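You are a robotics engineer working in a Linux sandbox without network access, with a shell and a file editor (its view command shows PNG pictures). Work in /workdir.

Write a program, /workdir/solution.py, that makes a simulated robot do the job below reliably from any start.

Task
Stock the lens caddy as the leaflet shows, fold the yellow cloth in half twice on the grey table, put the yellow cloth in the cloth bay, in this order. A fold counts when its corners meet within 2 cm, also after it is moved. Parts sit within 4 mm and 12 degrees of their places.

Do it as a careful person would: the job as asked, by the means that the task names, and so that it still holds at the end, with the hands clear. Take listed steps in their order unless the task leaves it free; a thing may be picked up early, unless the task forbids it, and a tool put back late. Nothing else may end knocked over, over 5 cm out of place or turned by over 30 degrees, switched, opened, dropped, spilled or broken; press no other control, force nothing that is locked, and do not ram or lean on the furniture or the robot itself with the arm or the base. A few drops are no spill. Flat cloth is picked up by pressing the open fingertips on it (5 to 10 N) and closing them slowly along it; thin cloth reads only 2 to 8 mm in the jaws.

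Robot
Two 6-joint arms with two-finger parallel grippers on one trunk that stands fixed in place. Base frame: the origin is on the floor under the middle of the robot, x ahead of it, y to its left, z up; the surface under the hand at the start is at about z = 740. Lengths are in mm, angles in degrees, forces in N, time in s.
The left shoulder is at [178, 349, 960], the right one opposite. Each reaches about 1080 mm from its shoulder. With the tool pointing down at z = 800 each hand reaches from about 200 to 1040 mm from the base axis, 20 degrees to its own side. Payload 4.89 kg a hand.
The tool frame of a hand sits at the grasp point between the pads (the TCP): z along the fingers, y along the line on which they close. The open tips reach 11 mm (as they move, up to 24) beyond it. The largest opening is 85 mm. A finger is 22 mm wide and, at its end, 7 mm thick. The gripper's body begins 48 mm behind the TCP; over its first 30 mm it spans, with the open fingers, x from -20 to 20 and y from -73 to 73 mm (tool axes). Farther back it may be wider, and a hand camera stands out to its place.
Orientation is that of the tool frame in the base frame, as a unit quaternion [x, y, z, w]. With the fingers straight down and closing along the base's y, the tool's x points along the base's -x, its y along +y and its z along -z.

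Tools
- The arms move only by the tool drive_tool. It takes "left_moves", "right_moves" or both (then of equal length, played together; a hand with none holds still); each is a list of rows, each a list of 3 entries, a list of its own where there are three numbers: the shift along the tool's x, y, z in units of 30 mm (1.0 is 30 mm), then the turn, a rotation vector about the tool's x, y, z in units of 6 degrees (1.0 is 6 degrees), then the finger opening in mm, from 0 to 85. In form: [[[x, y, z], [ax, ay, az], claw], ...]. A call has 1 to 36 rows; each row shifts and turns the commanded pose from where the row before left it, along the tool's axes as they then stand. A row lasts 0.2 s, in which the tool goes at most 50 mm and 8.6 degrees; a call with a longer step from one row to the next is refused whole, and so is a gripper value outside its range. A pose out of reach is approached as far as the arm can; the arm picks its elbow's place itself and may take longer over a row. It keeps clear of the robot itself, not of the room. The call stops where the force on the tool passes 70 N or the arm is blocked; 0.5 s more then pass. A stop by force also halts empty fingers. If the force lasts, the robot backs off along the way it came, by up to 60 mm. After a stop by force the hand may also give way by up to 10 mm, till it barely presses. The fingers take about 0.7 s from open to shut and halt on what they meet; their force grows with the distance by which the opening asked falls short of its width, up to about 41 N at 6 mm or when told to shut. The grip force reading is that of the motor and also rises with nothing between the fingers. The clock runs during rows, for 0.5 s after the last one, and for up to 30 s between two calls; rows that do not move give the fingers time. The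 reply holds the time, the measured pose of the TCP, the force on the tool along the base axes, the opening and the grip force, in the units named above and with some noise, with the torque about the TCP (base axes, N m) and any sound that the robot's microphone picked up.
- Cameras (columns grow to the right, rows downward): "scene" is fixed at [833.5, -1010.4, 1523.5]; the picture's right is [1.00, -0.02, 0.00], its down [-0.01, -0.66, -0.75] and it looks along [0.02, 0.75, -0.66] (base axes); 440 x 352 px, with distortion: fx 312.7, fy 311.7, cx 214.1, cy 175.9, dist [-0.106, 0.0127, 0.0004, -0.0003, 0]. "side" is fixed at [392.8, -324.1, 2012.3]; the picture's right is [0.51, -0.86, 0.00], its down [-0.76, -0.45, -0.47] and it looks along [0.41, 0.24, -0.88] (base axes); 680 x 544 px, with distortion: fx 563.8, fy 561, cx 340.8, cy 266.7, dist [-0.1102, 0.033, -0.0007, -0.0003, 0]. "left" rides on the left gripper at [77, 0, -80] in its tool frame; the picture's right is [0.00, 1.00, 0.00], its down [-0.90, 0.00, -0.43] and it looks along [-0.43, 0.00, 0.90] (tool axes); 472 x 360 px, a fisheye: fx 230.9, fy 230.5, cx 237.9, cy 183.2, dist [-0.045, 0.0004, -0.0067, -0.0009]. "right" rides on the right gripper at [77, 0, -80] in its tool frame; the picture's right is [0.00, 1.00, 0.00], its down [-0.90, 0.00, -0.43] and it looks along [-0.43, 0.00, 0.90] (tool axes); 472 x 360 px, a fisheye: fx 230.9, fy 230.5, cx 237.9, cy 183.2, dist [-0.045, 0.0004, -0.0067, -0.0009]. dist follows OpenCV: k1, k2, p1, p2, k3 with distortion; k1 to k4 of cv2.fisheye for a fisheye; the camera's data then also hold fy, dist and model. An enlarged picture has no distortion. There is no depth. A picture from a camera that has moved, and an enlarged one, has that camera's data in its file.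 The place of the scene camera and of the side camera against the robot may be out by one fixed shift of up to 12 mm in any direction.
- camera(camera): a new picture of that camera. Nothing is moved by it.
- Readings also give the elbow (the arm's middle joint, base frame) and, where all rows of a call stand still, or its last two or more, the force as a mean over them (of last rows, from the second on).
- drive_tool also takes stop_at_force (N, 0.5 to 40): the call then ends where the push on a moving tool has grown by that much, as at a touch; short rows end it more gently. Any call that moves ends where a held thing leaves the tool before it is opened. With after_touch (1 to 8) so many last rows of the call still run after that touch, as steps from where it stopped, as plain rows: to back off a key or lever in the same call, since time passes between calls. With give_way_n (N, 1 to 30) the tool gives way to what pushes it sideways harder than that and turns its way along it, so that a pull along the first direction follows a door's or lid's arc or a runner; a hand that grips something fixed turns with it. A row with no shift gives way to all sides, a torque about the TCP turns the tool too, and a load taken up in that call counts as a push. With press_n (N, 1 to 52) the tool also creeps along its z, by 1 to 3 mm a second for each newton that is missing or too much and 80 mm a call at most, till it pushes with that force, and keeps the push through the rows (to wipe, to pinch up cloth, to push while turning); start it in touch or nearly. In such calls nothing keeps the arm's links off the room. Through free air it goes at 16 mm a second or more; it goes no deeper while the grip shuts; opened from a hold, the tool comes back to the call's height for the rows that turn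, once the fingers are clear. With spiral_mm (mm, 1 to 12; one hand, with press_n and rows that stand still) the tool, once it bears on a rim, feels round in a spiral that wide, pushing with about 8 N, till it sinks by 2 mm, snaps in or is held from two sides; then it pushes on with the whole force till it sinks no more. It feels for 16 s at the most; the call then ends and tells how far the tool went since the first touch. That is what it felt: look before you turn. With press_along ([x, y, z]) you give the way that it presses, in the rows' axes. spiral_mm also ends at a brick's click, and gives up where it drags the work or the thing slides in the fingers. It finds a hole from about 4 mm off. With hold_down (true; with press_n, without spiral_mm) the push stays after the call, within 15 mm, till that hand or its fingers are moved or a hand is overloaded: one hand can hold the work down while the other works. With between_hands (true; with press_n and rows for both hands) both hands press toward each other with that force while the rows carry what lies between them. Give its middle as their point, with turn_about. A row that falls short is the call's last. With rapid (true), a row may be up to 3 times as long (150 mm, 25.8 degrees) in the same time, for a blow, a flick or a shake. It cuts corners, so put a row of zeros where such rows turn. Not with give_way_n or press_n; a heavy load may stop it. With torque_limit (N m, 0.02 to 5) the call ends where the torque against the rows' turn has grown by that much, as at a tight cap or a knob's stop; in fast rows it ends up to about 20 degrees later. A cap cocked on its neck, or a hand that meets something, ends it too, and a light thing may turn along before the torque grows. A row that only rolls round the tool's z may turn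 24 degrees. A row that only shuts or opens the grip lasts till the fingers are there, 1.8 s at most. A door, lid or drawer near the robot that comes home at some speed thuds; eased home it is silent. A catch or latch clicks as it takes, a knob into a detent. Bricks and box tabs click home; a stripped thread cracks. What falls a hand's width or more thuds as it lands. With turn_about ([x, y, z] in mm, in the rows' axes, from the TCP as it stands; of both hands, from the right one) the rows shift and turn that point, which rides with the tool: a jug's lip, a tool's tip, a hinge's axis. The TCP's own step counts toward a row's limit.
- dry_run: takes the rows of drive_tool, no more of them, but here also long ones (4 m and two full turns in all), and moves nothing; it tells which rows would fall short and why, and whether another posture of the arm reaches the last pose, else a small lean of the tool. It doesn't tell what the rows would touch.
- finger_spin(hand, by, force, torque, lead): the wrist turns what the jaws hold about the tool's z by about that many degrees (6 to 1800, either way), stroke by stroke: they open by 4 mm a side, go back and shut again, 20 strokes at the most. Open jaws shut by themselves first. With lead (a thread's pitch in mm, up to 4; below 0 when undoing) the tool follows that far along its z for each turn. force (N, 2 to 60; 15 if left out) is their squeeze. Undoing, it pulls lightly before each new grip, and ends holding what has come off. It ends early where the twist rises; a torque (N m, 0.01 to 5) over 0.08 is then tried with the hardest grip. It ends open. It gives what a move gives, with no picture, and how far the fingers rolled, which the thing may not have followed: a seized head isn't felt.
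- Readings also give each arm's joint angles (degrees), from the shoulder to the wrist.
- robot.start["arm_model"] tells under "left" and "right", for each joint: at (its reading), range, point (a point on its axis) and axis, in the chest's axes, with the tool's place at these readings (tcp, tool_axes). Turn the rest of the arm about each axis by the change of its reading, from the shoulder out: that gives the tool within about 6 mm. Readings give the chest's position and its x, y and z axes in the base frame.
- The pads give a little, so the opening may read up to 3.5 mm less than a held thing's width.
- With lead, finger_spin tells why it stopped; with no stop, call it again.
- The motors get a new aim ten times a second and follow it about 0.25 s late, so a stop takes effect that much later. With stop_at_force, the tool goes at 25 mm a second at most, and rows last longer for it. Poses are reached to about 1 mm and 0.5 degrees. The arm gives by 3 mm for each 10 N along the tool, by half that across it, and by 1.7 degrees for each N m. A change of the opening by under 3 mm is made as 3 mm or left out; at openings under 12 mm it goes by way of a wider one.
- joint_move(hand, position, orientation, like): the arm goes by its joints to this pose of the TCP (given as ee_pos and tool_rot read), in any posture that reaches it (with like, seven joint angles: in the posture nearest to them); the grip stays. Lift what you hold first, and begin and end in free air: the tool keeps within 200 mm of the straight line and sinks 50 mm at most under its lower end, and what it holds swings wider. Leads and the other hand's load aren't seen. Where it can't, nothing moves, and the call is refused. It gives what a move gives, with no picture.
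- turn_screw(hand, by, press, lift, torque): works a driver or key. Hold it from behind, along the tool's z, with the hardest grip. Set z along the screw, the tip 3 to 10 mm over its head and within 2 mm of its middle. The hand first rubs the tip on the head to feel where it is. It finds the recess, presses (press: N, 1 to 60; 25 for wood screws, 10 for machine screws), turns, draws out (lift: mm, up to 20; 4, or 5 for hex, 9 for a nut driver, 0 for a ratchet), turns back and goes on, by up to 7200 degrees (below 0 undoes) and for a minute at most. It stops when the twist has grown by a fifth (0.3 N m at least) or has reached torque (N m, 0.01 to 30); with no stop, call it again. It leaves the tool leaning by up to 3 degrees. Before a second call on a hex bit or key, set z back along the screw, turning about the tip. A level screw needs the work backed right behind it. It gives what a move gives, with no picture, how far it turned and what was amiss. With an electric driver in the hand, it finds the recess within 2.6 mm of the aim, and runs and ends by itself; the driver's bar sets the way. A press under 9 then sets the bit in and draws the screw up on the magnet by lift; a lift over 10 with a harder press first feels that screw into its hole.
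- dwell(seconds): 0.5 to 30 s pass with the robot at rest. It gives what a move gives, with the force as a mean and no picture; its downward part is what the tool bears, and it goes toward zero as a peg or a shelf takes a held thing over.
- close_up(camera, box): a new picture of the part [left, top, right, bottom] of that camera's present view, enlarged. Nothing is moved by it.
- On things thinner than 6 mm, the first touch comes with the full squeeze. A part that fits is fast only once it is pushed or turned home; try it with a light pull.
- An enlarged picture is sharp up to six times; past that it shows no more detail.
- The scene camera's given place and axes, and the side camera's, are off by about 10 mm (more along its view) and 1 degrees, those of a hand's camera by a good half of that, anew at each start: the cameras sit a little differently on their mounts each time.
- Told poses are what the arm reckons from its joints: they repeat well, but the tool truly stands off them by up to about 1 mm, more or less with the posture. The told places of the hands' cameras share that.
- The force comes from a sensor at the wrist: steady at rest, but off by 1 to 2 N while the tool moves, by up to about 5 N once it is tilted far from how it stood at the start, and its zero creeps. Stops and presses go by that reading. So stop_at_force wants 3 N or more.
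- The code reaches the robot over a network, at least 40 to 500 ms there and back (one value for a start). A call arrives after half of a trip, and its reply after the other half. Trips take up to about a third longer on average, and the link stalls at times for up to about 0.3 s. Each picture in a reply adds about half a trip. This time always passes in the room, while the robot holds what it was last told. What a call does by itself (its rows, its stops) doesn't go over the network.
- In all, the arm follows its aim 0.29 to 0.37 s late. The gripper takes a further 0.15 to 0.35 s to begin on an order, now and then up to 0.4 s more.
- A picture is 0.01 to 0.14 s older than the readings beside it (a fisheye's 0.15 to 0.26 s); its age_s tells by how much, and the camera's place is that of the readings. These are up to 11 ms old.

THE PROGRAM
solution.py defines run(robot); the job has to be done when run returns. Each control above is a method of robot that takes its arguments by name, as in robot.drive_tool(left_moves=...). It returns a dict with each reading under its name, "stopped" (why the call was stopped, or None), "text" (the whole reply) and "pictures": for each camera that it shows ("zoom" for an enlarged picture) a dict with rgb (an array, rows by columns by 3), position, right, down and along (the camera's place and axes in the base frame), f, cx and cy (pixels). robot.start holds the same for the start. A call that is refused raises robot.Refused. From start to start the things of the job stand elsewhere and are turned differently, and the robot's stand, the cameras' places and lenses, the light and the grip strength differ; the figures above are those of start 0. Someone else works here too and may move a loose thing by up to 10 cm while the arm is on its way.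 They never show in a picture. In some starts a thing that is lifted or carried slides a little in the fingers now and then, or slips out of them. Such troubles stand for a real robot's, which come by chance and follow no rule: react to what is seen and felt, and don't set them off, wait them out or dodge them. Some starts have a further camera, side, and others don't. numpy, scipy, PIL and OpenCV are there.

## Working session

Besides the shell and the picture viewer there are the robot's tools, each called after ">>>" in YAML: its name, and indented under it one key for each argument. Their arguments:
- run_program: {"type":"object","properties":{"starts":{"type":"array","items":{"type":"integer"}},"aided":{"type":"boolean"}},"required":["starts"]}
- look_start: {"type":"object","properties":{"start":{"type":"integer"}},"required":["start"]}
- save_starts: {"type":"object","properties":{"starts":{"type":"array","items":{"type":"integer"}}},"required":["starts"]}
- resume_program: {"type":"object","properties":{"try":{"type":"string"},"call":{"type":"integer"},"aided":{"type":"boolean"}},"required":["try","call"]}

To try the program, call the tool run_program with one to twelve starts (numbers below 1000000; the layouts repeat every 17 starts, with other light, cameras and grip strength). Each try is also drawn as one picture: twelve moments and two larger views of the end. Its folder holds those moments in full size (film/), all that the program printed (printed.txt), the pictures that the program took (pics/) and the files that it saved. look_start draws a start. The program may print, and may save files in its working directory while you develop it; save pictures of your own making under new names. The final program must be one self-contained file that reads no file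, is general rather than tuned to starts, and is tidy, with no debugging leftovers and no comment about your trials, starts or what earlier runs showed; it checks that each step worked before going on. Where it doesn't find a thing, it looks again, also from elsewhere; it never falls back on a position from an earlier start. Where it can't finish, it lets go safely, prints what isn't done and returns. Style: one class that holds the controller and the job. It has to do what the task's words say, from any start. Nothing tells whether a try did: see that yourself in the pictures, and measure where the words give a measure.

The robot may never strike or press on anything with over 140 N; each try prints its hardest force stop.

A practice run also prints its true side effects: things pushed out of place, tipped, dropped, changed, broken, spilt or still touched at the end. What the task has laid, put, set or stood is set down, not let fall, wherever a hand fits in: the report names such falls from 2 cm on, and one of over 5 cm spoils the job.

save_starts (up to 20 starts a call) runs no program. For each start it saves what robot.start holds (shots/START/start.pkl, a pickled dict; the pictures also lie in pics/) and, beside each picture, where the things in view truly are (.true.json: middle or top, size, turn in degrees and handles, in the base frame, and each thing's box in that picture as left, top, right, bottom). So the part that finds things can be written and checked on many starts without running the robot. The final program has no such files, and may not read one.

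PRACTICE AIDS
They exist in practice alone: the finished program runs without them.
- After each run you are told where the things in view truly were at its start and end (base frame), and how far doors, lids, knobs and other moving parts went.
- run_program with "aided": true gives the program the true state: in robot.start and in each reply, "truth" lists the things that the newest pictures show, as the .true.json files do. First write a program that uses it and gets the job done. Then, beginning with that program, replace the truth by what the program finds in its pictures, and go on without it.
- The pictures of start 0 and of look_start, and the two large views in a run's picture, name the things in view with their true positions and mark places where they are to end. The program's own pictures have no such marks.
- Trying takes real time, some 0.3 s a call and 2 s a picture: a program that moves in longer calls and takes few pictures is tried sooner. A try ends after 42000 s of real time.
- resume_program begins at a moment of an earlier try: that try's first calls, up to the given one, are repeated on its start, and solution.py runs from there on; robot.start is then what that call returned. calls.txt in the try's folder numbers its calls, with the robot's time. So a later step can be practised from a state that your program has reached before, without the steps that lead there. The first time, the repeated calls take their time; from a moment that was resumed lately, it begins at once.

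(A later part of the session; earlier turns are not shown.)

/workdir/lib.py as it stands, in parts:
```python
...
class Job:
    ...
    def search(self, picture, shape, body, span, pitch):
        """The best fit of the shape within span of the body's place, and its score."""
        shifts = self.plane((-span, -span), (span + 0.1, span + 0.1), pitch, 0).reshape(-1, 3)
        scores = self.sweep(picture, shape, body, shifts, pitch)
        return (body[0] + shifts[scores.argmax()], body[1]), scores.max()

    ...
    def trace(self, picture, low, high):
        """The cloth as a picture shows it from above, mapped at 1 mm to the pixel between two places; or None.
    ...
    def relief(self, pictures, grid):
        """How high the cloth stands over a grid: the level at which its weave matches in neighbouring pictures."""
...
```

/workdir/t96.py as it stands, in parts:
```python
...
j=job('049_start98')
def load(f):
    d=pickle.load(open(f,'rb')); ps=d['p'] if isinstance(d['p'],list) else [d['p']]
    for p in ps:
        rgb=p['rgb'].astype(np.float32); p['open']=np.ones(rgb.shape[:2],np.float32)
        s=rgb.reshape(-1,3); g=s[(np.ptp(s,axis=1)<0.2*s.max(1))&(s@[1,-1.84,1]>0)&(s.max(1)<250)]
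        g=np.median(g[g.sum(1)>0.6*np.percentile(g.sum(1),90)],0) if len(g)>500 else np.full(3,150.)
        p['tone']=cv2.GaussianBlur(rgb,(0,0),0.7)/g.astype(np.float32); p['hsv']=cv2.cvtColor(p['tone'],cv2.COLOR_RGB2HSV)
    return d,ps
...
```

```bash
cd /workdir && cat src/dev.py src/05_init.py; cat e22.py b.sh; ls runs | tail -50
```

```text
    # DEV ONLY
    logf = None
    count = 0
    def note(self, *a, picture=None, shape=None, body=None, image=None, marks=None):
        import time
        if Job.logf is None:
            Job.logf = open("log.txt", "w"); Job.t0 = time.time()
        def f(x):
            if isinstance(x, (float, np.floating)): return "%.2f" % x
            if isinstance(x, np.ndarray): return str(np.round(x.astype(float), 1).tolist()).replace(" ", "")
            return str(x)
        tag = ""
        if picture is not None or image is not None:
            Job.count += 1; tag = "n%03d" % Job.count
            im = image if image is not None else picture["rgb"].copy()
            im = np.ascontiguousarray(im)
            if shape is not None and body is not None:
                pts, _, _ = shape(picture, body)
                for u in self.project(picture, body[0] + body[1].apply(pts)):
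                    if np.abs(u).max() < 5000: cv2.circle(im, (int(u[0] * 16), int(u[1] * 16)), 10, (255, 0, 255), -1, cv2.LINE_AA, 4)
            if marks is not None:
                for u in self.project(picture, np.asarray(marks, float).reshape(-1, 3)):
                    if np.abs(u).max() < 5000: cv2.circle(im, (int(u[0]), int(u[1])), 3, (255, 0, 0), 1)
            cv2.imwrite(tag + "_" + str(a[0]).replace(" ", "_")[:20] + ".jpg", im[..., ::-1], [1, 92])
        print("%5.0f %6.1f c%d" % (time.time() - Job.t0, self.now["time_s"], getattr(self.robot, "calls", 0)), tag, *map(f, a), file=Job.logf, flush=True)
    def keep(self, name, data):
        import pickle
        def slim(x):
            if isinstance(x, dict): return {k: slim(v) for k, v in x.items() if k not in ("tone", "hsv", "open") and not isinstance(k, tuple)}
            if isinstance(x, (list, tuple)): return [slim(v) for v in x]
            return x
        Job.count += 1
        pickle.dump(slim(data), open("k%03d_%s.pkl" % (Job.count, name), "wb"))
    def truth(self, name):
        return getattr(self.robot, "seen", {}).get(name)


class Counted:
    def __init__(s, r):
        s.r, s.calls, s.start, s.Refused, s.seen = r, 0, r.start, r.Refused, {}
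        s.take(r.start)
    def take(s, out):
        for t in out.get("truth") or []:
            old = s.seen.get(t["name"])
            if old and t["name"] == "lens caddy" and getattr(s, "job", None) and (np.abs(np.subtract(t["centre"], old["centre"])).max() > 0.9 or abs(t["yaw"] - old["yaw"]) > 0.9):
                s.job.note("CADDY MOVED", np.subtract(t["centre"], old["centre"]), t["yaw"] - old["yaw"], *[np.array(out.get(h + k, [0])) for h in HANDS for k in ("_ee_pos", "_gripper_width", "_force")])
            s.seen[t["name"]] = t
    def __getattr__(s, k):
        def call(**kw):
            s.calls += 1; out = getattr(s.r, k)(**kw); s.take(out); return out
        return call



def _cl(s, tag=''):
    c = s.truth('yellow cloth')
    if not c: return None
    q = np.array(c['own_corners'])
    s.note('CL', tag, q.astype(int).tolist(), c['top_z'], c['lies_open'], 'sides', np.linalg.norm(q - np.roll(q, 1, 0), axis=1).round(), 'diag', np.linalg.norm(q[:2] - q[2:], axis=1).round())
    return q
def _shot(s, tag, centre, size=420, cams=('scene', 'side')):
    for cam in cams:
        c = s.robot.start['pictures'].get(cam)
        if c is None: continue
        c = s.mounted(c, np.zeros(6)); u = s.project(c, np.array(centre, float)); k = size / 2 * c['f'] / np.linalg.norm(centre - c['eye'])
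        H, W = c['rgb'].shape[:2]
        try: r = s.robot.close_up(camera=cam, box=[int(max(0, u[0] - k)), int(max(0, u[1] - k)), int(min(W, u[0] + k)), int(min(H, u[1] + k))])
        except s.robot.Refused: continue
        s.note(tag + '_' + cam, image=r['pictures']['zoom']['rgb'])
def _hang(s): s.cl('hang'); s.note('widths', s.width('left'), s.width('right')); return True
Job.cl, Job.shot, Job.dev_hang, Job.dev_laid = _cl, _shot, _hang, lambda s: s.cl('laid')
def _setup(s):
    tb = s.truth('grey table'); tc = np.array(tb.get('top', tb.get('centre')))[:2]
    s.table = np.array([tc - [242, 585], tc + [242, 585]]); cd = s.truth('lens caddy')
    s.caddy = np.r_[cd['centre'][:2], TABLE_Z], s.turn(cd['yaw'])
    s.parts = {n: (np.r_[s.truth(n)['centre'][:2], TABLE_Z], Rotation.identity()) for n in PARTS if s.truth(n)}
    s.leaflet = np.r_[tc + [47, -370], TABLE_Z]; s.map_room()
Job.dev_setup = _setup
def _tq(s): return np.array(s.truth('yellow cloth')['own_corners'], float)
def _shake(s, way, amp, n, rows=1):
    out = {}
    for h in s.pinched:
        d = s.attitude(s.pose(h)).inv().apply(np.array(way, float) * amp) / 30
        row = lambda k: [(k * d / rows).tolist(), [0, 0, 0], 0.0]
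        out[h] = [row(.5)] * rows + ([row(-1)] * rows + [row(1)] * rows) * n + [row(-.5)] * rows + [row(0)] * 6
    s.drive(out, rapid=True)
def _flip(s):
    s.facing += 180; s.pinched = {h: (-side, tw - 180, p) for h, (side, tw, p) in s.pinched.items()}
def _view(s, tag):
    c = s.see_cloth(np.array(s.truth('yellow cloth')['centre'])); return c, s.cl('STATE ' + tag)
Job.tq, Job.dev_shake, Job.dev_flip, Job.view = _tq, _shake, _flip, _view
KEEP = 'pinched facing opening mount skews grey table caddy parts stocked free clutter heap'.split()
def _save(s, **more):
    s.now = s.robot.dwell(seconds=0.5)
    import pickle
    pickle.dump({**{k: getattr(s, k) for k in KEEP}, **more}, open('state_%.1f.pkl' % s.now['time_s'], 'wb')); s.note('SAVED')
def _load(s):
    import pickle, glob
    fs = sorted(f for dt in (0, -.1, -.2, -.3, -.4, -.5, -.6, -.7, -.8, -.9, -1.0) for f in glob.glob('/workdir/runs/*_start%d/state_%.1f.pkl' % (s.S, s.robot.t0 + dt)))
    if not fs: return False
    for k, v in pickle.load(open(fs[-1], 'rb')).items(): setattr(s, k, v)
    s.note('LOADED', fs[-1]); return True
Job.save, Job.load = _save, _load
def _free(s, corners):
    q = s.cl('look'); s.note('free corners', *corners, 'err', *[(q[np.linalg.norm(q[:, :2] - c, axis=1).argmin()] - np.r_[c, 740]) for c in corners])
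Job.dev_free = _free
Job.dev_tag = ''
def _trust(s, corner):
    return int(np.linalg.norm(s.tq()[:, :2] - corner['place'], axis=1).min()) if s.truth('yellow cloth') else -1
Job.dev_trust = _trust
def _pairs(s, tag):
    if not s.truth('yellow cloth'): return
    q = s.tq(); d = np.linalg.norm(q[:, None] - q, axis=-1)
    s.note('PAIRS', tag, 'ab %d cd %d | ad %d bc %d | ac %d bd %d' % (d[0, 1], d[2, 3], d[0, 3], d[1, 2], d[0, 2], d[1, 3]))
Job.pairs = _pairs
Job.dev_scoop, Job.dev_lever, Job.dev_limit = 55.0, 50.0, 1e9
Job.dev_late = lambda s: s.now['time_s'] > s.dev_limit
Job.dev_splay, Job.dev_iron, Job.dev_grip, Job.dev_step = 0.25, 3.0, (32.0, 10, 1), lambda s, step: step
def _held(s, name, picture, body, foot, upright):
    t = s.truth(name)
    if not t: return
    mid = s.height(name) / 2 * UP
    s.note('HELD', name, 'true-prior', np.array(t['centre']) - foot - upright.apply(mid), 'true-fit', np.array(t['centre']) - body[0] - body[1].apply(mid), 'tilt true', t.get('tilt'), 'prior', s.tilt((foot, upright)), 'fit', s.tilt(body))
Job.dev_held = _held
Job.dev_press, Job.dev_speed, Job.dev_leans, Job.dev_aside, Job.dev_shots = 4, 8.0, (40, 35, 30), 15.0, ()
def _peek(s, tag):
    if tag in s.dev_shots or 'all' in s.dev_shots:
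        for h in HANDS:
            if np.abs(s.pose(h) - HOME[h]).max() > 50:
                p = s.look(h); s.note(tag + '_' + h, image=p['rgb']); mid = s.tips(h)
        s.shot(tag, mid + [40, 0, 0], 380, ('scene',))
    s.cl(tag); s.pairs(tag)
Job.dev_peek = _peek
def _side(s, side, flaws):
    if s.truth('yellow cloth'): s.note('SIDE', side, np.array(flaws), 'true', np.linalg.norm(s.tq()[None, :, :2] - side[:, None], axis=-1).min(1))
def _free(s, corners, misses, shifts):
    if not s.truth('yellow cloth'): return s.note('free corners', s.folds, 'blunt', np.array(misses), 'shifts', shifts)
    q = s.tq(); s.note('free corners', s.folds, 'blunt', np.array(misses), 'shifts', shifts, 'err', *[(q[np.argsort(np.linalg.norm(q[:, :2] - c, axis=1))[:1 + s.folds]] - np.r_[c, 740]) for c in corners])
Job.dev_side, Job.dev_free = _side, _free
Job.dev_dips = lambda s, stations: False
    def __init__(self, robot):
        self.robot = robot
        self.now = robot.start
        chest = np.array(self.now["chest position"], float)
        self.shoulder = {hand: chest + self.now["arm_model"][hand]["point"][0] for hand in HANDS}
        self.opening = {hand: 85.0 for hand in HANDS}
        self.mount = {hand: np.zeros(6) for hand in HANDS}
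        self.skews = {hand: [] for hand in HANDS}
        self.grey = {hand: np.full(3, 150.0) for hand in HANDS}
        self.lens = {}
        for hand in HANDS:
            pose, picture = self.pose(hand), self.now["pictures"][hand]
            back = self.attitude(pose).inv()
            self.lens[hand] = {**picture, **{key: back.apply(picture[key]) for key in ("right", "down", "along")},
                               "position": CAMERA_PLACE}
        self.table = None
        self.caddy = None
        self.parts = {}
        self.stocked = set()
        self.held = None
        self.in_hand = None
        self.slant = 0.0
        self.searches = 0
        self.heap = np.zeros((0, 3))
        self.leaflet = None
        self.clutter = np.zeros((0, 4))
        self.free = None
        self.pinched = {}
        self.clamped = {}
        self.facing = 0.0
        self.station = None
        self.span = 0.0
        self.released = []
        self.missed = []
        self.last_area = 0.0
        self.steps = []
        self.folds = 0
        self.open_heading = 0.0
        self.crease = 0.0
        self.tries = 0
        self.stowed = False
        self.chance = np.random.default_rng(0)

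def main(s):
    import time
    t0 = time.time(); G = globals()
    Job.dev_late = lambda s: time.time() - t0 > 7800
    WALL0 = G['OVER_WALL']
    def variant(v):
        s.v = v
        G['STOW_ASIDE'], G['STOW_BACK'] = (32.0, 18.0) if v == 'C' else (0.0, 14.0)
        G['OVER_WALL'] = WALL0[:5] + ((-38, 32, -14), (-31, 14, -10)) if v == 'C' else WALL0
        G['STOW_TURN'] = {'A': 0.0, 'C': 180.0, 'B': 2 * s.wrap(-s.crease) - 360 * 0}[v]
        if v == 'B': G['STOW_TURN'] = -2 * s.wrap(s.crease)
    plan = ['A', 'B', 'A', 'A', 'B', 'A'][s.S % 3:] * 3
    s.cycle = 0; s.v = None
    def step(s, step):
        Job.dev_shots = ('shut', 'hang', 'placed', 'drawn') if s.folds == 2 else ()
        G['TAB'] = 22.0 if s.folds == 2 and s.v == 'C' else 18.0
    Job.dev_step = step
    side0 = Job.side_to_take
    def side_to_take(s, cloth):
        if s.folds < 2: s.v = None
        elif s.v is None: variant(plan[s.cycle]); s.cycle += 1; s.note('VARIANT', s.v, s.open_heading, s.crease, G['STOW_TURN'])
        else: variant(s.v)
        return side0(s, cloth)
    Job.side_to_take = side_to_take
    def dips(s, stations):
        s.note('DIP', s.v, 0, stations[-1][0], stations[-1][1]); s.cl('dip'); s.pairs('dip')
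        if s.v == 'C': return False
        h = stations[-1][1]; mid = stations[-1][0] - s.turn(h).apply([-35, 0, 14])
        up = s.stations(((-30, 45, -15), (20, 130, -28), (70, 170, -35), (120, 170, -35)), mid, h)
        for k in (1,):
            if not s.carry(*up, step=20.0, rest=3): return False
            s.cl('dip hang')
            s.carry(stations[4], step=20.0, rest=2); s.carry(*stations[5:], step=10.0, rest=2)
            s.note('DIP', s.v, k, stations[-1][0], stations[-1][1]); s.cl('dip'); s.pairs('dip')
        if (s.S + s.cycle) % 3: return False
        origin = stations[0][0] - [-3, 0, 35]
        back = s.stations(((-25, 190, -35), (-30, 60, -35), (30, 40, -35), (130, 24, -40), (155, 10, -45)), origin)
        if None in [p for _, p in s.route(s.clamped, [stations[2], *back], 0)]: return False
        s.carry(*up[:3], stations[3], stations[2], step=20.0, rest=2)
        s.carry(*back[:2], step=20.0, rest=2); s.carry(*back[2:], step=14.0, rest=2)
        s.cl('returned'); s.unclamp(0)
        s.open_heading, s.crease, s.tries = 180 - s.open_heading, -s.crease, 0
        s.v = 'C'; s.note('VARIANT', 'C')
        return True
    Job.dev_dips = dips
    def pat(s):
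        q = s.tq(); c = np.array(s.truth('yellow cloth')['centre'], float)
        top = q[q[:, 2].argmax()]; place = top + 13 * s.unit((c - top) * [1, 1, 0])
        for hand in HANDS:
            options = [o for yaw in range(-90, 91, 15) for o in s.pinch_options(place, s.bearing(hand, place) + yaw, 0.0, abs(yaw) / 30)]
            for cost, pose, _ in s.allowed(hand, options, (0, HOVER)):
                s.opening[hand] = 0.0
                if not s.assemble({hand: s.raised(pose, HOVER)}): return
                s.cl('before pat'); s.pairs('before pat')
                s.go(hand, s.raised(pose, 25), step=15.0); s.go(hand, s.raised(pose, 2), step=5.0, stop_at_force=4)
                s.drive({hand: s.still(hand, 10)}, press_n=14); s.cl('patting')
                s.go(hand, s.raised(s.pose(hand), 14), step=2.5); s.go(hand, s.raised(s.pose(hand), HOVER), step=25.0, rest=3)
                s.cl('after pat'); s.pairs('after pat'); return
    s.prepare(); s.stock_caddy(); s.check_stock(); s.note('STOCKED', len(s.stocked), s.now['time_s'])
    for _ in range(8):
        try:
            s.fold_and_stow(); s.note('DONE', s.v); s.cl('DONE'); s.pairs('DONE'); s.shot('done', s.in_caddy(BAY_MIDDLE), 300)
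            pat(s); cloth = s.find_cloth(s.in_caddy(BAY_MIDDLE)); s.neat(cloth)
            if time.time() - t0 > 6600: break
            G['TAB'] = 18.0; s.steps = []; s.shake_out(cloth)
        except Job.Unfinished as e: s.note('UNFINISHED', e)
        except Exception:
            import traceback; s.note('CRASH', traceback.format_exc())
            if s.pinched: s.unpinch(False)
            if s.clamped: s.give_up()
        if s.dev_late(): break
    s.clear_hands()
    s.note('END', s.undone())
#!/bin/bash
cd /workdir; cat cx.py ${1:-ex.py} > /tmp/m.py; ./build.sh /tmp/m.py
047_start82
047_start83
048_start84
048_start85
048_start86
048_start87
048_start88
048_start89
048_start90
048_start91
048_start92
048_start93
048_start94
048_start95
049_start100
049_start101
049_start102
049_start103
049_start104
049_start105
049_start106
049_start107
049_start96
049_start97
049_start98
049_start99
051_start108
051_start109
051_start110
051_start111
051_start112
051_start113
051_start114
051_start115
051_start116
051_start117
051_start118
051_start119
053_start120
053_start121
053_start122
053_start123
053_start124
053_start125
053_start126
053_start127
053_start128
053_start129
053_start130
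053_start131
```

```bash
cd /workdir && grep -h -E "STEP|pinched|laid|GIVE|PAIRS folds" runs/053_start125/log.txt | cut -c1-170 | head -120; ls runs | cut -c1-3 | sort | uniq -c | tr '\n' ' '
```

```text
 1572  487.2 c260  PAIRS folds 0 ab 92 cd 113 | ad 95 bc 122 | ac 207 bd 41
 1572  487.2 c260  STEP shake_out 1 0.27
 1701  508.7 c268  pinched left [730.8,-122.6,767.7,-153.7,0.2,0.4] [7.2,-13.4,3.3] 3.50 right [768.9,-276.6,766.2,-156.2,-8.1,-0.0] [-4.8,13.6,1.5] 2.90
 2069  530.9 c274  laid True 3.50 2.90
 2203  557.4 c287  PAIRS folds 0 ab 150 cd 78 | ad 190 bc 200 | ac 200 bd 134
 2203  557.4 c287  STEP shake_out 2 0.49
 2268  576.5 c295  pinched left [815.5,-148.9,767.1,-79.1,16.0,0.3] [-14.8,-5.3,1.7] 1.90 right [690.2,-196.8,765.2,-15.3,-0.0,0.1] [3.8,11.8,0.8] 1.90
 2498  597.1 c301  laid True 1.90 1.90
 2604  619.4 c314  PAIRS folds 0 ab 181 cd 107 | ad 172 bc 182 | ac 208 bd 242
 2604  619.4 c314  STEP shake_out 3 0.67
 2682  641.4 c322  pinched left [786.5,-177.7,767.3,120.3,-16.0,-0.0] [-12.5,-9.4,1.9] 1.90 right [639.4,-230.7,765.4,102.8,-0.1,-0.4] [16.1,4.5,1.0] 1.90
 2932  663.6 c328  laid True 1.90 1.90
 3149  688.5 c341  PAIRS folds 0 ab 242 cd 89 | ad 173 bc 219 | ac 219 bd 270
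 3149  688.5 c341  STEP offer 4 0.74
 3372  717.8 c357  PAIRS folds 0 ab 246 cd 114 | ad 188 bc 219 | ac 228 bd 296
 3372  717.8 c357  STEP fold 5 0.77
 3483  748.7 c370  PAIRS folds 0 ab 246 cd 114 | ad 188 bc 219 | ac 228 bd 296
 3483  748.7 c370  STEP draw_in 6 0.77
 3593  772.8 c386  PAIRS folds 0 ab 243 cd 113 | ad 178 bc 213 | ac 222 bd 287
 3593  772.8 c386  STEP offer 7 0.77
 3697  797.2 c402  PAIRS folds 0 ab 248 cd 117 | ad 193 bc 224 | ac 234 bd 301
 3697  797.2 c402  STEP fold 8 0.80
 4208  866.0 c433  PAIRS folds 1 ab 246 cd 244 | ad 8 bc 2 | ac 246 bd 244
 4208  866.0 c433  STEP offer 9 0.51
 4357  895.2 c449  PAIRS folds 1 ab 245 cd 241 | ad 7 bc 7 | ac 243 bd 244
 4357  895.2 c449  STEP fold 10 0.51
 4639  932.9 c462  GIVE UP 2.60 2.60
 4993  973.3 c479  PAIRS folds 1 ab 255 cd 245 | ad 12 bc 11 | ac 244 bd 256
 4993  973.3 c479  STEP shake_out 11 0.53
 5069  993.6 c487  pinched left [777.2,-226.7,767.7,92.6,-32.3,0.2] [-15.1,-2.7,3.3] 0.30 right [602.8,-211.3,765.8,75.2,0.0,-0.2] [16.1,-3.5,1.4] 1.60
 5084  994.8 c488  laid False 0.30 1.60
 5216 1019.4 c501  PAIRS folds 0 ab 257 cd 250 | ad 6 bc 13 | ac 254 bd 253
 5216 1019.4 c501  STEP shake_out 12 0.50
 5306 1039.8 c509  pinched left [638.4,-119.8,767.6,-86.2,16.2,0.0] [15.7,-0.3,2.2] 1.90 right [812.4,-132.5,766.7,-103.4,-8.0,0.5] [-14.8,4.6,2.0] 3.20
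 5629 1062.0 c515  laid True 1.90 2.60
 5783 1088.4 c528  PAIRS folds 0 ab 247 cd 231 | ad 229 bc 11 | ac 243 bd 224
 5783 1088.4 c528  STEP shake_out 13 0.52
 5874 1107.8 c536  pinched left [793.5,-170.6,766.9,-73.1,16.2,0.3] [-13.2,-6.3,1.5] 1.90 right [663.7,-234.5,765.5,-55.4,0.2,0.1] [13.5,9.2,1.1] 1.90
 6128 1128.3 c542  laid True 1.90 1.90
 6229 1150.6 c555  PAIRS folds 0 ab 231 cd 241 | ad 228 bc 247 | ac 331 bd 338
 6229 1150.6 c555  STEP offer 14 0.90
 6345 1175.5 c571  PAIRS folds 0 ab 232 cd 232 | ad 222 bc 246 | ac 328 bd 331
 6345 1175.5 c571  STEP shake_out 15 0.88
 6431 1198.7 c579  pinched left [763.3,-100.5,765.4,-172.4,-0.1,-0.3] [2.6,-16.1,1.0] 3.20 right [765.4,-267.1,765.4,154.7,-0.2,-0.1] [6.5,12.4,1.0] 1.90
 6672 1219.4 c585  laid True 1.90 1.90
 6796 1245.3 c598  PAIRS folds 0 ab 238 cd 244 | ad 206 bc 251 | ac 324 bd 338
 6796 1245.3 c598  STEP offer 16 0.91
 6924 1275.8 c614  PAIRS folds 0 ab 238 cd 249 | ad 214 bc 248 | ac 333 bd 338
 6924 1275.8 c614  STEP fold 17 0.91
 7412 1346.1 c645  PAIRS folds 1 ab 254 cd 249 | ad 3 bc 2 | ac 252 bd 251
 7412 1346.1 c645  STEP offer 18 0.52
 7567 1375.9 c661  PAIRS folds 1 ab 254 cd 249 | ad 4 bc 3 | ac 252 bd 251
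 7567 1375.9 c661  STEP fold 19 0.52
      1 002       1 003       4 004       6 005       4 006       6 007       4 008       6 009       6 010       3 011       3 012       6 013      10 014       1 015       1 016       1 017       1 018       1 019       1 020       1 021       1 022       1 023       1 024       1 025       1 026       1 027       1 028       1 029       1 030       1 031       1 032       1 033       1 034       1 035       1 036       1 037       1 038       6 039      12 040      12 041      12 042      12 043       1 044       4 045      12 046      12 047      12 048      12 049      12 051      12 053 
```

```bash
cd /workdir && cat t114.py; cat t96.py | head -60; cat t110.py | head -60; cat replay.py
```

```text
from replay import *
import sys
def triples(j):
    N=sorted(j.files); out=[]
    for n in N:
        if all(k in j.files for k in (n,n+2,n+4,n+6)) or True:
            pass
    for i in range(len(N)-3):
        a,b,c,d=N[i:i+4]
        if b!=a+1 or 'zoom' in j.files[a] or any('zoom' not in j.files[k] for k in (b,c,d)): continue
        e=[np.array(json.load(open(j.files[k][:-4]+'.json'))['position']) for k in (b,c,d)]
        if e[0][2]>1000 and 45<e[1][1]-e[0][1]<75 and 45<e[0][1]-e[2][1]<75: out.append(('left' if 'left' in j.files[a] else 'right',a,b,c,d))
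    return out
def state(j,t):
    hand=t[0]; p0=pic(j,t[1],hand); ps=[pic(j,n,hand) for n in t[2:]]
    pose=p0['pose']; R=j.attitude(pose); eye=pose[:3]+R.apply(CAMERA_PLACE); w=R.apply(SIGHT)
    mid=eye+w*(744-eye[2])/w[2]
    c=j.trace(p0,mid-280,mid+280)
    if c is None: return None
    c=j.trace(ps[0],c['outline'].min(0)-20,c['outline'].max(0)+20)
    if c is None: return None
    c['height']=j.relief(ps,c['grid']); c['ps']=ps
    return c
def show(j,c,label):
    g=c['grid']; G=j.plane(g[0,0],g[-1,-1],0.4,g[0,0,2]+6)
    im=j.sample(c['picture']['rgb'],j.project(c['picture'],G))
    m=j.mapped(c,'depth',G)>3; gray=im[...,:2].mean(-1); lo,hi=np.percentile(gray[m],[0.5,99.5])
    im=np.dstack([np.clip((gray-lo+10)/(hi-lo+20),0,1)*255]*3).astype(np.uint8).copy()
    h=cv2.applyColorMap(np.clip((c['height']+2)/22*255,0,255).astype(np.uint8),cv2.COLORMAP_TURBO)[...,::-1].copy(); h[c['depth']<0]=0
    cv2.putText(im,label,(5,30),0,1,(255,0,0),2)
    return im,h
if __name__=='__main__':
    ims=[]
    for S in sys.argv[2:]:
        j=job('%s_start%s'%(sys.argv[1],S)); T=triples(j); c=state(j,T[-1]); print(S,len(T),T[-1])
        ims+=show(j,c,S)
    tiles(ims,6,330)
from replay import *
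import sys
j=job('049_start98')
def load(f):
    d=pickle.load(open(f,'rb')); ps=d['p'] if isinstance(d['p'],list) else [d['p']]
    for p in ps:
        rgb=p['rgb'].astype(np.float32); p['open']=np.ones(rgb.shape[:2],np.float32)
        s=rgb.reshape(-1,3); g=s[(np.ptp(s,axis=1)<0.2*s.max(1))&(s@[1,-1.84,1]>0)&(s.max(1)<250)]
        g=np.median(g[g.sum(1)>0.6*np.percentile(g.sum(1),90)],0) if len(g)>500 else np.full(3,150.)
        p['tone']=cv2.GaussianBlur(rgb,(0,0),0.7)/g.astype(np.float32); p['hsv']=cv2.cvtColor(p['tone'],cv2.COLOR_RGB2HSV)
    return d,ps
def twofold():
    out=[]
    for d in sorted(glob.glob('runs/04[678]_start*')):
        for f in sorted(glob.glob(d+'/k*_cloth.pkl')):
            t=pickle.load(open(f,'rb'))['t']
            if t:
                q=np.array(t['own_corners'],float); m=np.linalg.norm(q[:,None]-q,axis=-1).max()
                if m<45: out.append((f,m,q))
    return out
if __name__=='__main__':
    L=twofold(); pickle.dump(L,open('twofold.pkl','wb'))
    for f,m,q in L: print(f,round(m),(q-q[q[:,2].argmin()]).round().astype(int).tolist(), q[:,2].min())
from t103 import *
import time
L=pickle.load(open('looks.pkl','rb'))
j.loud=0
for f,k,q,z in [x for x in L if 830<x[3]<900][8:14]:
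    n=int(re.search(r'k(\d+)_',f).group(1)); d,ps=load(f); hand=ps[0]['hand']; n0=n-2*(hand=='right')
    fs=[f.replace('k%03d'%n,'k%03d'%(n0+2*i)) for i in range(6)]
    if not all(map(os.path.exists,fs)): continue
    D=[load(x) for x in fs]; it=iter(D)
    j.look=lambda hand,*a: next(it)[1][0]
    g=np.array([D[0][0]['guess'],D[1][0]['guess']])
    held=np.array([[-15.,(g[0]-g[1])[1]/2,0],[-15.,-(g[0]-g[1])[1]/2,0]])
    j.table[0][0]=g[:,0].mean()-15-TRAILING; j.station=(np.array([0,g[:,1].mean(),0]),0.0,0.0)
    j.folds=1; j.open_heading=90 if hand=='left' else 270; j.steps=[]
    j.carry=lambda *s,**o: print('  carry',s[-1][0].round(1),round(s[-1][1],1)) or True
    print(f,hand,q.round().tolist()); print(j.bring_corners_together(held))
# fold 1 and the tab
fs=sorted(glob.glob('runs/048_start84/k*_free.pkl')); D=[load(x) for x in fs]; it=iter(D)
j.look=lambda hand,*a: next(it)[1][0]
d,ps=load('runs/048_start84/k164_cloth.pkl'); j.ground=lambda x:740.; c=j.trace(ps[0],d['low'],d['high']); side=j.sides(c)[0]
j.table[0][0]=side[:,0].mean()+20; cor=j.tab_corners(c,side); print(cor)
j.folds=0; j.station=(np.array([0,cor[:,1].mean(),0]),0.0,0.0)
print(j.bring_corners_together(cor-[j.table[0][0],cor[:,1].mean(),740]+[GAP,0,0]))
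j=job('049_start98'); name='spare lens'
ps=[pic(j,n,'left') for n in (174,176,178)]
mark=ps[0]['pose'][:3]+j.attitude(ps[0]['pose']).apply(280*SIGHT+CAMERA_PLACE)
t=time.time(); s,b=j.fit_fallen(name,ps,mark); print(s,b[0].round(),b[1].apply(UP).round(2),time.time()-t)
print(j.fit_fallen(name,[],mark))
"""Offline access to the pictures of an unaided run."""
import json,glob,pickle,os,re,sys,numpy as np,cv2
src=''.join(open(f).read() for f in sorted(glob.glob('/workdir/src/[0-9]*.py')))+open('/workdir/src/dev.py').read()
exec(src)
Job.note=lambda s,*a,**k: print(*[np.round(x,2).tolist() if isinstance(x,(np.ndarray,float)) else x for x in a]) if getattr(s,'loud',0) else None
Job.keep=lambda s,*a:None
for n in 'cl pairs dev_held dev_peek dev_free dev_side dev_step'.split(): setattr(Job,n,lambda s,*a,**k:None)
class R:
    class Refused(Exception): pass
def job(run):
    S=int(run.split('start')[1]); r=R(); r.start=pickle.load(open('/workdir/shots/%d/start.pkl'%S,'rb')); r.seen={}
    j=Job(r); j.run='/workdir/runs/'+run; j.S=S
    seen={}
    for f in glob.glob('/workdir/shots/%d/pics/*.true.json'%S):
        for t in json.load(open(f))['things']: seen[t['name']]=t
    j.seen=seen
    tb=seen['grey table']; tc=np.array(tb.get('top',tb.get('centre')))[:2]; j.table=np.array([tc-[242,585],tc+[242,585]])
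    cd=seen['lens caddy']; j.caddy=np.r_[cd['centre'][:2],TABLE_Z],j.turn(cd['yaw'])
    j.files={int(os.path.basename(f).split('_')[0]):f for f in glob.glob(j.run+'/pics/*.png') if not os.path.basename(f).startswith('000')}
    f=j.run+'/mount.pkl'
    if os.path.exists(f): j.mount,j.caddy=pickle.load(open(f,'rb'))
    else:
        nums=sorted(j.files); z=[n for n in nums if 'zoom' in j.files[n]]
        first=z[0]; left=[n for n in nums if n>=first][:8]
        cal(j,'left',left)
        best=None
        later=[n for n in nums if n>left[-1]][:24]
        # the right hand's views: those aimed at the foam from a mirrored set of poses
        r0=[n for n in later if aimed(j,n)]
        cal(j,'right',r0[:8]); pickle.dump((j.mount,j.caddy),open(f,'wb'))
    return j
def raw(j,n):
    f=j.files[n]; p=json.load(open(f[:-4]+'.json')); p={k:np.array(v) if isinstance(v,list) else v for k,v in p.items()}
    p['rgb']=np.ascontiguousarray(cv2.imread(f)[...,::-1]); return p
def aimed(j,n):
    p=j.mounted(raw(j,n),np.zeros(6)); u=j.project(p,j.foam_corners()); H,W=p['rgb'].shape[:2]
    return 'zoom' in j.files[n] and np.ptp(u,axis=0).max()>0.7*max(H,W) and (u>-40).all() and (u<[W+40,H+40]).all() or 'right' in j.files[n]
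def pic(j,n,hand,opening=85.0):
    p=raw(j,n); L=j.lens[hand]
    A=np.array([p[k] for k in('right','down','along')]).T; B=np.array([L[k] for k in('right','down','along')]).T
    rot=Rotation.from_matrix(A@np.linalg.inv(B)); pose=j.pose_of(hand,p['position']-rot.apply(CAMERA_PLACE),rot)
    j.skews[hand]=[]
    out=j.develop(hand,p,pose,opening); out['pose']=pose; return out
def cal(j,hand,nums):
    matches=[]
    for n in nums:
        p=pic(j,n,hand); body,q=j.fit_caddy(p,26)
        if q>0.55: matches.append(j.match(p,j.caddy_shape,body,1.0))
    slack=[20,20,0,0,0,5,1,1,1,.12,.12,.12]
    body,q=j.solve(matches,j.caddy,slack)
    matches=[j.match(j.mounted(m['picture'],j.mount[hand]),j.caddy_shape,body,1.0) for m in matches]
    body,q=j.solve(matches,body,slack); print('cal',j.S,hand,nums,len(matches),round(q,2),j.mount[hand].round(2),(body[0]-j.caddy[0]).round(1)); j.caddy=body
def draw(j,p,shape,body):
    im=p['rgb'].copy(); pts,_,patches=shape(p,body)
    for u in j.project(p,body[0]+body[1].apply(pts)):
        if np.abs(u).max()<5000: cv2.circle(im,(int(u[0]*16),int(u[1]*16)),14,(255,0,255),-1,cv2.LINE_AA,4)
    for pts in patches.values():
        for u in j.project(p,body[0]+body[1].apply(pts)): cv2.circle(im,(int(u[0]),int(u[1])),1,(0,255,0),-1)
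    return im
def tiles(ims,cols,w,out='/tmp/a.png'):
    o=[]
    for im in ims:
        if im.ndim==2: im=np.dstack([im]*3)
        s=w/max(im.shape[:2]); im=cv2.resize(np.ascontiguousarray(im).astype(np.uint8),None,fx=s,fy=s,interpolation=cv2.INTER_CUBIC if s>1 else cv2.INTER_AREA)
        o.append(cv2.copyMakeBorder(im,0,w-im.shape[0],0,w-im.shape[1],0))
    while len(o)%cols: o.append(o[0]*0)
    cv2.imwrite(out,np.vstack([np.hstack(o[i:i+cols]) for i in range(0,len(o),cols)])[...,::-1])
```

```bash
cd /workdir && cat > t117.py <<'EOF'
import glob,re,numpy as np
rows=[]
for f in sorted(glob.glob('runs/04[0-8]_*/log.txt')+glob.glob('runs/053_*/log.txt')):
    seq=[];pairs=None
    for l in open(f):
        m=re.search(r'PAIRS folds (\d) ab (\d+) cd (\d+) \| ad (\d+) bc (\d+) \| ac (\d+) bd (\d+)',l)
        if m: pairs=list(map(int,m.groups()))
        m=re.search(r'STEP (\w+) (\d+) ([\d.]+)',l)
        if m: seq.append(dict(step=m[1],n=int(m[2]),area=float(m[3]),pairs=pairs,hands=0,laid=None,f=f))
        if ' pinched ' in l and seq: seq[-1]['hands']=('left' in l)+('right' in l)
        m=re.search(r' laid (True|False)',l)
        if m and seq: seq[-1]['laid']=m[1]=='True'
    for i,s in enumerate(seq[:-1]):
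        if s['step']=='shake_out' and s['laid']:
            s['after']=seq[i+1]['area']; 
            k=next((k for k in range(i+1,len(seq)) if seq[k]['area']>0.72),None); s['togo']=None if k is None else k-i
            s['cens']=len(seq)-i
            rows.append(s)
def strip(p):
    if p is None: return False
    d=p[1:]; return (d[0]<45 and d[1]<45 and min(d[2:])>190) or (d[2]<45 and d[3]<45 and min(d[:2]+d[4:])>190)
def tri(p):
    if p is None: return False
    d=p[1:]; return min(d[4:])<45 and max(d[4:])>290
for name,test in (('strip',lambda s:strip(s['pairs'])),('tri',lambda s:tri(s['pairs'])),('<.35',lambda s:s['area']<.35),('.35-.45',lambda s:.35<=s['area']<.45),('other .45-.56',lambda s:.45<=s['area']<.56 and not strip(s['pairs']) and not tri(s['pairs'])),('.56-.75',lambda s:.56<=s['area']<.75),('>.75',lambda s:s['area']>=.75)):
    for h in (1,2):
        R=[s for s in rows if test(s) and s['hands']==h]
        if R: print(name,h,len(R),'after',np.round(np.percentile([s['after'] for s in R],[10,50,90]),2),'togo',sorted(s['togo'] for s in R if s['togo']) if len(R)<30 else np.mean([s['togo'] for s in R if s['togo']]).round(1),'cens',[s['cens'] for s in R if not s['togo']])
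EOF
python3 t117.py
```

```text
strip 1 1 after [0.35 0.35 0.35] togo [3] cens []
strip 2 16 after [0.47 0.5  0.76] togo [1, 1, 2, 4, 5] cens [2, 9, 8, 7, 6, 5, 4, 3, 2, 9, 8]
tri 2 21 after [0.46 0.71 0.96] togo [1, 1, 1, 1, 1, 1, 1, 1, 1, 1, 2, 2, 2, 3, 3, 3, 3, 4, 4, 5, 6] cens []
<.35 1 19 after [0.27 0.39 0.47] togo [2, 2, 3, 3, 3, 3, 3, 4, 4, 5, 5] cens [8, 5, 2, 4, 2, 2, 3, 2]
<.35 2 65 after [0.4  0.5  0.67] togo 2.8 cens [6, 5, 4, 9, 13]
.35-.45 1 4 after [0.36 0.39 0.42] togo [3, 3, 3, 3] cens []
.35-.45 2 33 after [0.46 0.64 0.83] togo 2.1 cens [2, 8, 11]
other .45-.56 2 26 after [0.55 0.74 0.94] togo [1, 1, 1, 1, 1, 1, 1, 1, 1, 1, 1, 1, 1, 1, 1, 2, 2, 2, 2, 2, 2, 2, 3] cens [2, 7, 5]
.56-.75 2 57 after [0.68 0.86 0.98] togo 1.2 cens [7, 6]
>.75 2 113 after [0.84 0.95 0.99] togo 1.0 cens []
```

```bash
cd /workdir && cat > t118.py <<'EOF'
import glob,re,json,numpy as np
for f in sorted(glob.glob('runs/04[0-8]_*/log.txt')+glob.glob('runs/053_*/log.txt')):
    L=open(f).read().split('\n'); st=None; out=None
    for l in L:
        m=re.search(r'CL STATE (\[\[.*\]\])',l)
        if m:
            q=np.array(json.loads(m[1]),float); D=np.linalg.norm(q[:,None]-q,axis=-1); d=[D[0,1],D[2,3],D[0,3],D[1,2],D[0,2],D[1,3]]
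            if out: print(out,'->',np.round(d).astype(int).tolist()); out=None
            st=q if (d[0]<45 and d[1]<45 and min(d[2:])>190) or (d[2]<45 and d[3]<45 and min(d[:2]+d[4:])>190) else None
        if ' pinched ' in l and st is not None:
            g=re.findall(r'(left|right) (\[[^\]]*\]) (\[[^\]]*\]) ([\d.]+)',l)
            out=f[5:18]+' '+' '.join('%s d=%d w=%s'%(h,np.linalg.norm(st[:,:2]-np.array(json.loads(p))[:2],axis=1).min(),w) for h,p,_,w in g)
EOF
python3 t118.py
```

```text
042_start37/l left d=157 w=4.00 right d=121 w=2.90 -> [47, 36, 16, 21, 27, 56]
042_start39/l left d=150 w=4.00 right d=116 w=4.00 -> [9, 16, 14, 4, 7, 15]
042_start40/l left d=160 w=4.30 right d=122 w=6.50 -> [4, 9, 14, 6, 9, 11]
042_start42/l left d=156 w=4.40 right d=118 w=4.40 -> [18, 24, 24, 30, 43, 23]
042_start43/l left d=160 w=4.50 right d=121 w=6.60 -> [5, 6, 8, 7, 8, 8]
042_start45/l left d=158 w=3.20 right d=122 w=2.90 -> [21, 4, 12, 14, 11, 16]
042_start49/l left d=161 w=2.20 right d=122 w=3.00 -> [14, 6, 2, 14, 5, 16]
043_start34/l left d=154 w=5.50 right d=106 w=5.50 -> [15, 69, 22, 40, 52, 28]
043_start35/l left d=152 w=7.00 right d=118 w=2.20 -> [28, 18, 15, 9, 25, 23]
043_start36/l left d=153 w=4.00 right d=116 w=3.50 -> [22, 22, 19, 16, 38, 7]
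043_start41/l left d=152 w=4.40 right d=112 w=8.80 -> [29, 19, 40, 44, 23, 60]
043_start44/l left d=153 w=7.60 right d=122 w=3.60 -> [19, 17, 20, 15, 32, 14]
043_start46/l left d=162 w=8.40 right d=121 w=7.90 -> [7, 7, 18, 22, 25, 15]
043_start51/l left d=158 w=4.80 right d=116 w=2.90 -> [6, 11, 3, 9, 12, 8]
046_start66/l left d=109 w=1.60 right d=116 w=2.40 -> [12, 14, 251, 251, 240, 262]
047_start77/l left d=117 w=2.40 right d=119 w=1.60 -> [18, 21, 250, 251, 268, 232]
047_start77/l left d=102 w=2.00 right d=38 w=2.00 -> [32, 27, 231, 223, 253, 201]
047_start77/l right d=29 w=2.00 -> [205, 42, 242, 74, 270, 69]
047_start83/l left d=41 w=1.70 right d=36 w=1.90 -> [244, 252, 254, 246, 351, 354]
053_start121/ left d=37 w=2.00 right d=26 w=2.00 -> [246, 255, 245, 253, 361, 345]
053_start125/ left d=112 w=0.30 right d=108 w=1.60 -> [257, 251, 7, 13, 255, 254]
053_start125/ left d=39 w=1.90 right d=37 w=3.20 -> [248, 231, 230, 11, 244, 224]
053_start127/ left d=116 w=2.50 right d=117 w=2.90 -> [5, 21, 253, 230, 232, 252]
053_start127/ left d=20 w=2.20 right d=40 w=2.50 -> [10, 17, 249, 228, 232, 245]
053_start127/ left d=111 w=3.20 right d=109 w=3.60 -> [11, 19, 248, 224, 229, 243]
053_start127/ left d=23 w=2.20 right d=38 w=2.50 -> [15, 13, 248, 227, 235, 240]
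053_start127/ left d=113 w=6.10 right d=106 w=2.50 -> [12, 15, 246, 224, 231, 239]
053_start127/ left d=27 w=2.20 right d=36 w=2.50 -> [8, 16, 240, 216, 224, 232]
053_start127/ left d=113 w=2.90 right d=98 w=4.30 -> [8, 21, 244, 215, 223, 236]
053_start127/ left d=24 w=2.20 right d=35 w=2.50 -> [17, 33, 247, 198, 215, 230]
053_start128/ left d=113 w=2.70 right d=113 w=1.50 -> [251, 251, 14, 10, 250, 251]
053_start128/ left d=33 w=1.90 right d=41 w=2.30 -> [176, 249, 33, 130, 282, 146]
```

```bash
cd /workdir && cat > t119.py <<'EOF'
from t96 import *
import time
out=[]
for d in sorted(glob.glob('runs/04[678]_start*')+glob.glob('runs/053_start*')):
    for f in sorted(glob.glob(d+'/k*_cloth.pkl')):
        t=pickle.load(open(f,'rb'))['t']
        if not t: continue
        q=np.array(t['own_corners'],float); m=np.linalg.norm(q[:,None]-q,axis=-1).max()
        if m>70: continue
        D,ps=load(f); z=744. if q[:,2].min()>742.6 and 0 else 740.
        # in the bay?
        j.ground=lambda x,z=z:z
        c=j.trace(ps[0],D['low'],D['high'])
        if c is None or not 0.2<c['area']<0.36: continue
        c['height']=j.relief(ps,c['grid'])
        out.append(dict(f=f,m=m,q=q,**{k:c[k] for k in('grid','origin','depth','outline','middle','area','height','rough')}))
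        print(f,round(m),round(c['area'],2),q[:,2].round(1),flush=True)
pickle.dump(out,open('packets.pkl','wb'))
EOF
time python3 t119.py
```

```text
runs/046_start60/k129_cloth.pkl 13 0.27 [744. 742. 741. 753.]
runs/046_start60/k130_cloth.pkl 14 0.27 [739. 738. 736. 749.]
runs/046_start60/k144_cloth.pkl 17 0.27 [747. 745. 745. 762.]
runs/046_start63/k134_cloth.pkl 13 0.27 [743. 754. 741. 743.]
runs/046_start63/k135_cloth.pkl 18 0.27 [738. 750. 732. 736.]
runs/046_start63/k145_cloth.pkl 15 0.21 [780. 783. 775. 779.]
runs/046_start64/k137_cloth.pkl 18 0.27 [742. 744. 741. 743.]
runs/046_start64/k138_cloth.pkl 18 0.27 [738. 742. 731. 737.]
runs/046_start64/k152_cloth.pkl 17 0.27 [746. 750. 745. 748.]
runs/046_start65/k166_cloth.pkl 17 0.27 [741. 745. 741. 742.]
runs/046_start65/k167_cloth.pkl 18 0.28 [739. 744. 734. 739.]
runs/046_start65/k181_cloth.pkl 17 0.28 [746. 750. 745. 746.]
runs/046_start70/k134_cloth.pkl 9 0.27 [742. 741. 744. 741.]
runs/046_start70/k135_cloth.pkl 10 0.27 [735. 731. 740. 735.]
runs/046_start71/k137_cloth.pkl 14 0.27 [751. 742. 743. 754.]
runs/046_start71/k138_cloth.pkl 19 0.27 [746. 734. 731. 750.]
runs/046_start71/k152_cloth.pkl 16 0.28 [753. 748. 746. 757.]
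runs/047_start72/k134_cloth.pkl 16 0.26 [741. 743. 741. 742.]
runs/047_start72/k135_cloth.pkl 15 0.26 [730. 739. 735. 732.]
runs/047_start72/k143_cloth.pkl 14 0.27 [745. 751. 746. 746.]
runs/047_start74/k128_cloth.pkl 4 0.27 [742. 743. 744. 741.]
runs/047_start74/k129_cloth.pkl 5 0.27 [736. 737. 739. 736.]
runs/047_start74/k138_cloth.pkl 3 0.27 [746. 746. 747. 745.]
runs/047_start75/k183_cloth.pkl 4 0.27 [745. 743. 743. 741.]
runs/047_start75/k184_cloth.pkl 13 0.27 [740. 736. 734. 729.]
runs/047_start78/k115_cloth.pkl 16 0.27 [741. 741. 748. 747.]
runs/047_start78/k116_cloth.pkl 18 0.27 [728. 730. 739. 740.]
runs/047_start78/k124_cloth.pkl 17 0.27 [745. 745. 751. 748.]
runs/047_start79/k131_cloth.pkl 10 0.27 [744. 742. 743. 743.]
runs/047_start79/k132_cloth.pkl 12 0.27 [740. 734. 733. 736.]
runs/047_start79/k140_cloth.pkl 13 0.27 [747. 746. 746. 748.]
runs/047_start80/k165_cloth.pkl 12 0.27 [744. 741. 745. 742.]
runs/047_start80/k166_cloth.pkl 14 0.27 [736. 731. 740. 737.]
runs/047_start80/k174_cloth.pkl 11 0.28 [748. 745. 749. 746.]
runs/047_start81/k143_cloth.pkl 9 0.27 [742. 741. 749. 742.]
runs/047_start81/k144_cloth.pkl 15 0.26 [729. 727. 741. 731.]
runs/047_start81/k152_cloth.pkl 10 0.27 [745. 744. 753. 749.]
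runs/047_start82/k112_cloth.pkl 9 0.27 [743. 745. 741. 742.]
runs/047_start82/k113_cloth.pkl 12 0.27 [737. 741. 731. 736.]
runs/047_start82/k121_cloth.pkl 7 0.27 [747. 749. 745. 747.]
runs/048_start85/k118_cloth.pkl 10 0.26 [752. 746. 750. 751.]
runs/048_start85/k119_cloth.pkl 12 0.26 [740. 734. 743. 741.]
runs/048_start85/k127_cloth.pkl 7 0.27 [749. 747. 750. 750.]
runs/048_start86/k119_cloth.pkl 9 0.27 [742. 741. 746. 745.]
runs/048_start86/k120_cloth.pkl 11 0.27 [737. 733. 742. 740.]
runs/048_start86/k128_cloth.pkl 9 0.28 [746. 745. 750. 748.]
runs/048_start88/k121_cloth.pkl 14 0.27 [743. 741. 754. 742.]
runs/048_start88/k122_cloth.pkl 19 0.27 [733. 728. 746. 733.]
runs/048_start88/k130_cloth.pkl 13 0.27 [746. 745. 757. 746.]
runs/048_start89/k115_cloth.pkl 14 0.26 [741. 747. 748. 755.]
runs/048_start89/k116_cloth.pkl 20 0.26 [726. 736. 736. 745.]
runs/048_start89/k124_cloth.pkl 8 0.27 [745. 747. 748. 752.]
runs/048_start90/k158_cloth.pkl 10 0.26 [749. 741. 741. 746.]
runs/048_start90/k159_cloth.pkl 14 0.27 [747. 734. 734. 745.]
runs/048_start91/k128_cloth.pkl 17 0.27 [741. 741. 748. 749.]
runs/048_start91/k129_cloth.pkl 19 0.27 [725. 730. 743. 744.]
runs/048_start91/k139_cloth.pkl 19 0.27 [745. 745. 751. 752.]
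runs/048_start92/k118_cloth.pkl 14 0.27 [741. 753. 743. 743.]
runs/048_start92/k119_cloth.pkl 16 0.27 [729. 743. 735. 734.]
runs/048_start92/k127_cloth.pkl 9 0.28 [745. 752. 745. 747.]
runs/048_start93/k143_cloth.pkl 11 0.26 [746. 746. 742. 743.]
runs/048_start93/k144_cloth.pkl 11 0.26 [741. 743. 736. 741.]
runs/048_start93/k152_cloth.pkl 11 0.27 [751. 750. 747. 748.]
runs/048_start94/k143_cloth.pkl 7 0.27 [744. 746. 741. 743.]
runs/048_start94/k144_cloth.pkl 8 0.27 [740. 742. 736. 740.]
runs/048_start94/k152_cloth.pkl 7 0.28 [748. 749. 745. 747.]
runs/048_start95/k123_cloth.pkl 23 0.27 [746. 742. 742. 741.]
runs/048_start95/k124_cloth.pkl 23 0.27 [746. 740. 740. 741.]
runs/048_start95/k132_cloth.pkl 20 0.27 [752. 746. 746. 745.]
runs/053_start120/k124_cloth.pkl 14 0.27 [747. 743. 742. 740.]
runs/053_start120/k126_cloth.pkl 12 0.28 [745. 743. 742. 740.]
runs/053_start120/k137_cloth.pkl 14 0.28 [749. 749. 746. 744.]
runs/053_start120/k141_cloth.pkl 15 0.28 [746. 747. 746. 744.]
runs/053_start121/k159_cloth.pkl 16 0.27 [742. 743. 744. 756.]
runs/053_start121/k161_cloth.pkl 15 0.27 [742. 743. 743. 755.]
runs/053_start121/k172_cloth.pkl 53 0.27 [745. 745. 745. 756.]
runs/053_start121/k176_cloth.pkl 53 0.27 [745. 745. 745. 757.]
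runs/053_start122/k124_cloth.pkl 16 0.28 [748. 746. 742. 742.]
runs/053_start123/k114_cloth.pkl 7 0.27 [743. 742. 741. 744.]
runs/053_start123/k116_cloth.pkl 7 0.27 [742. 742. 741. 743.]
runs/053_start123/k127_cloth.pkl 9 0.28 [746. 746. 745. 748.]
runs/053_start123/k131_cloth.pkl 8 0.28 [746. 746. 745. 748.]
runs/053_start124/k123_cloth.pkl 21 0.27 [742. 750. 761. 741.]
runs/053_start126/k121_cloth.pkl 13 0.27 [743. 749. 741. 741.]
runs/053_start126/k123_cloth.pkl 13 0.27 [743. 748. 741. 742.]
runs/053_start126/k134_cloth.pkl 12 0.27 [749. 753. 745. 746.]
runs/053_start126/k138_cloth.pkl 12 0.27 [748. 752. 745. 746.]
runs/053_start129/k143_cloth.pkl 9 0.26 [748. 748. 741. 742.]
runs/053_start129/k145_cloth.pkl 9 0.27 [747. 747. 741. 742.]
runs/053_start129/k156_cloth.pkl 13 0.27 [750. 751. 745. 746.]
runs/053_start129/k160_cloth.pkl 12 0.27 [751. 751. 745. 746.]
runs/053_start130/k111_cloth.pkl 11 0.27 [748. 748. 746. 749.]
runs/053_start130/k113_cloth.pkl 11 0.27 [744. 744. 744. 745.]
runs/053_start130/k124_cloth.pkl 9 0.27 [748. 747. 747. 749.]
runs/053_start130/k128_cloth.pkl 9 0.27 [747. 747. 747. 748.]
runs/053_start131/k114_cloth.pkl 11 0.27 [751. 743. 741. 749.]
runs/053_start131/k116_cloth.pkl 11 0.27 [750. 742. 741. 748.]
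runs/053_start131/k127_cloth.pkl 15 0.27 [741. 748. 750. 740.]
runs/053_start131/k129_cloth.pkl 15 0.27 [729. 739. 740. 734.]
runs/053_start131/k140_cloth.pkl 14 0.27 [745. 756. 758. 745.]
runs/053_start131/k144_cloth.pkl 11 0.27 [745. 753. 755. 745.]
runs/053_start131/k147_cloth.pkl 14 0.27 [745. 757. 758. 745.]
runs/053_start131/k148_cloth.pkl 13 0.28 [745. 755. 755. 745.]
runs/053_start131/k149_cloth.pkl 37 0.26 [741. 752. 749. 742.]
real	2m6.937s
user	1m57.782s
sys	0m2.221s
```

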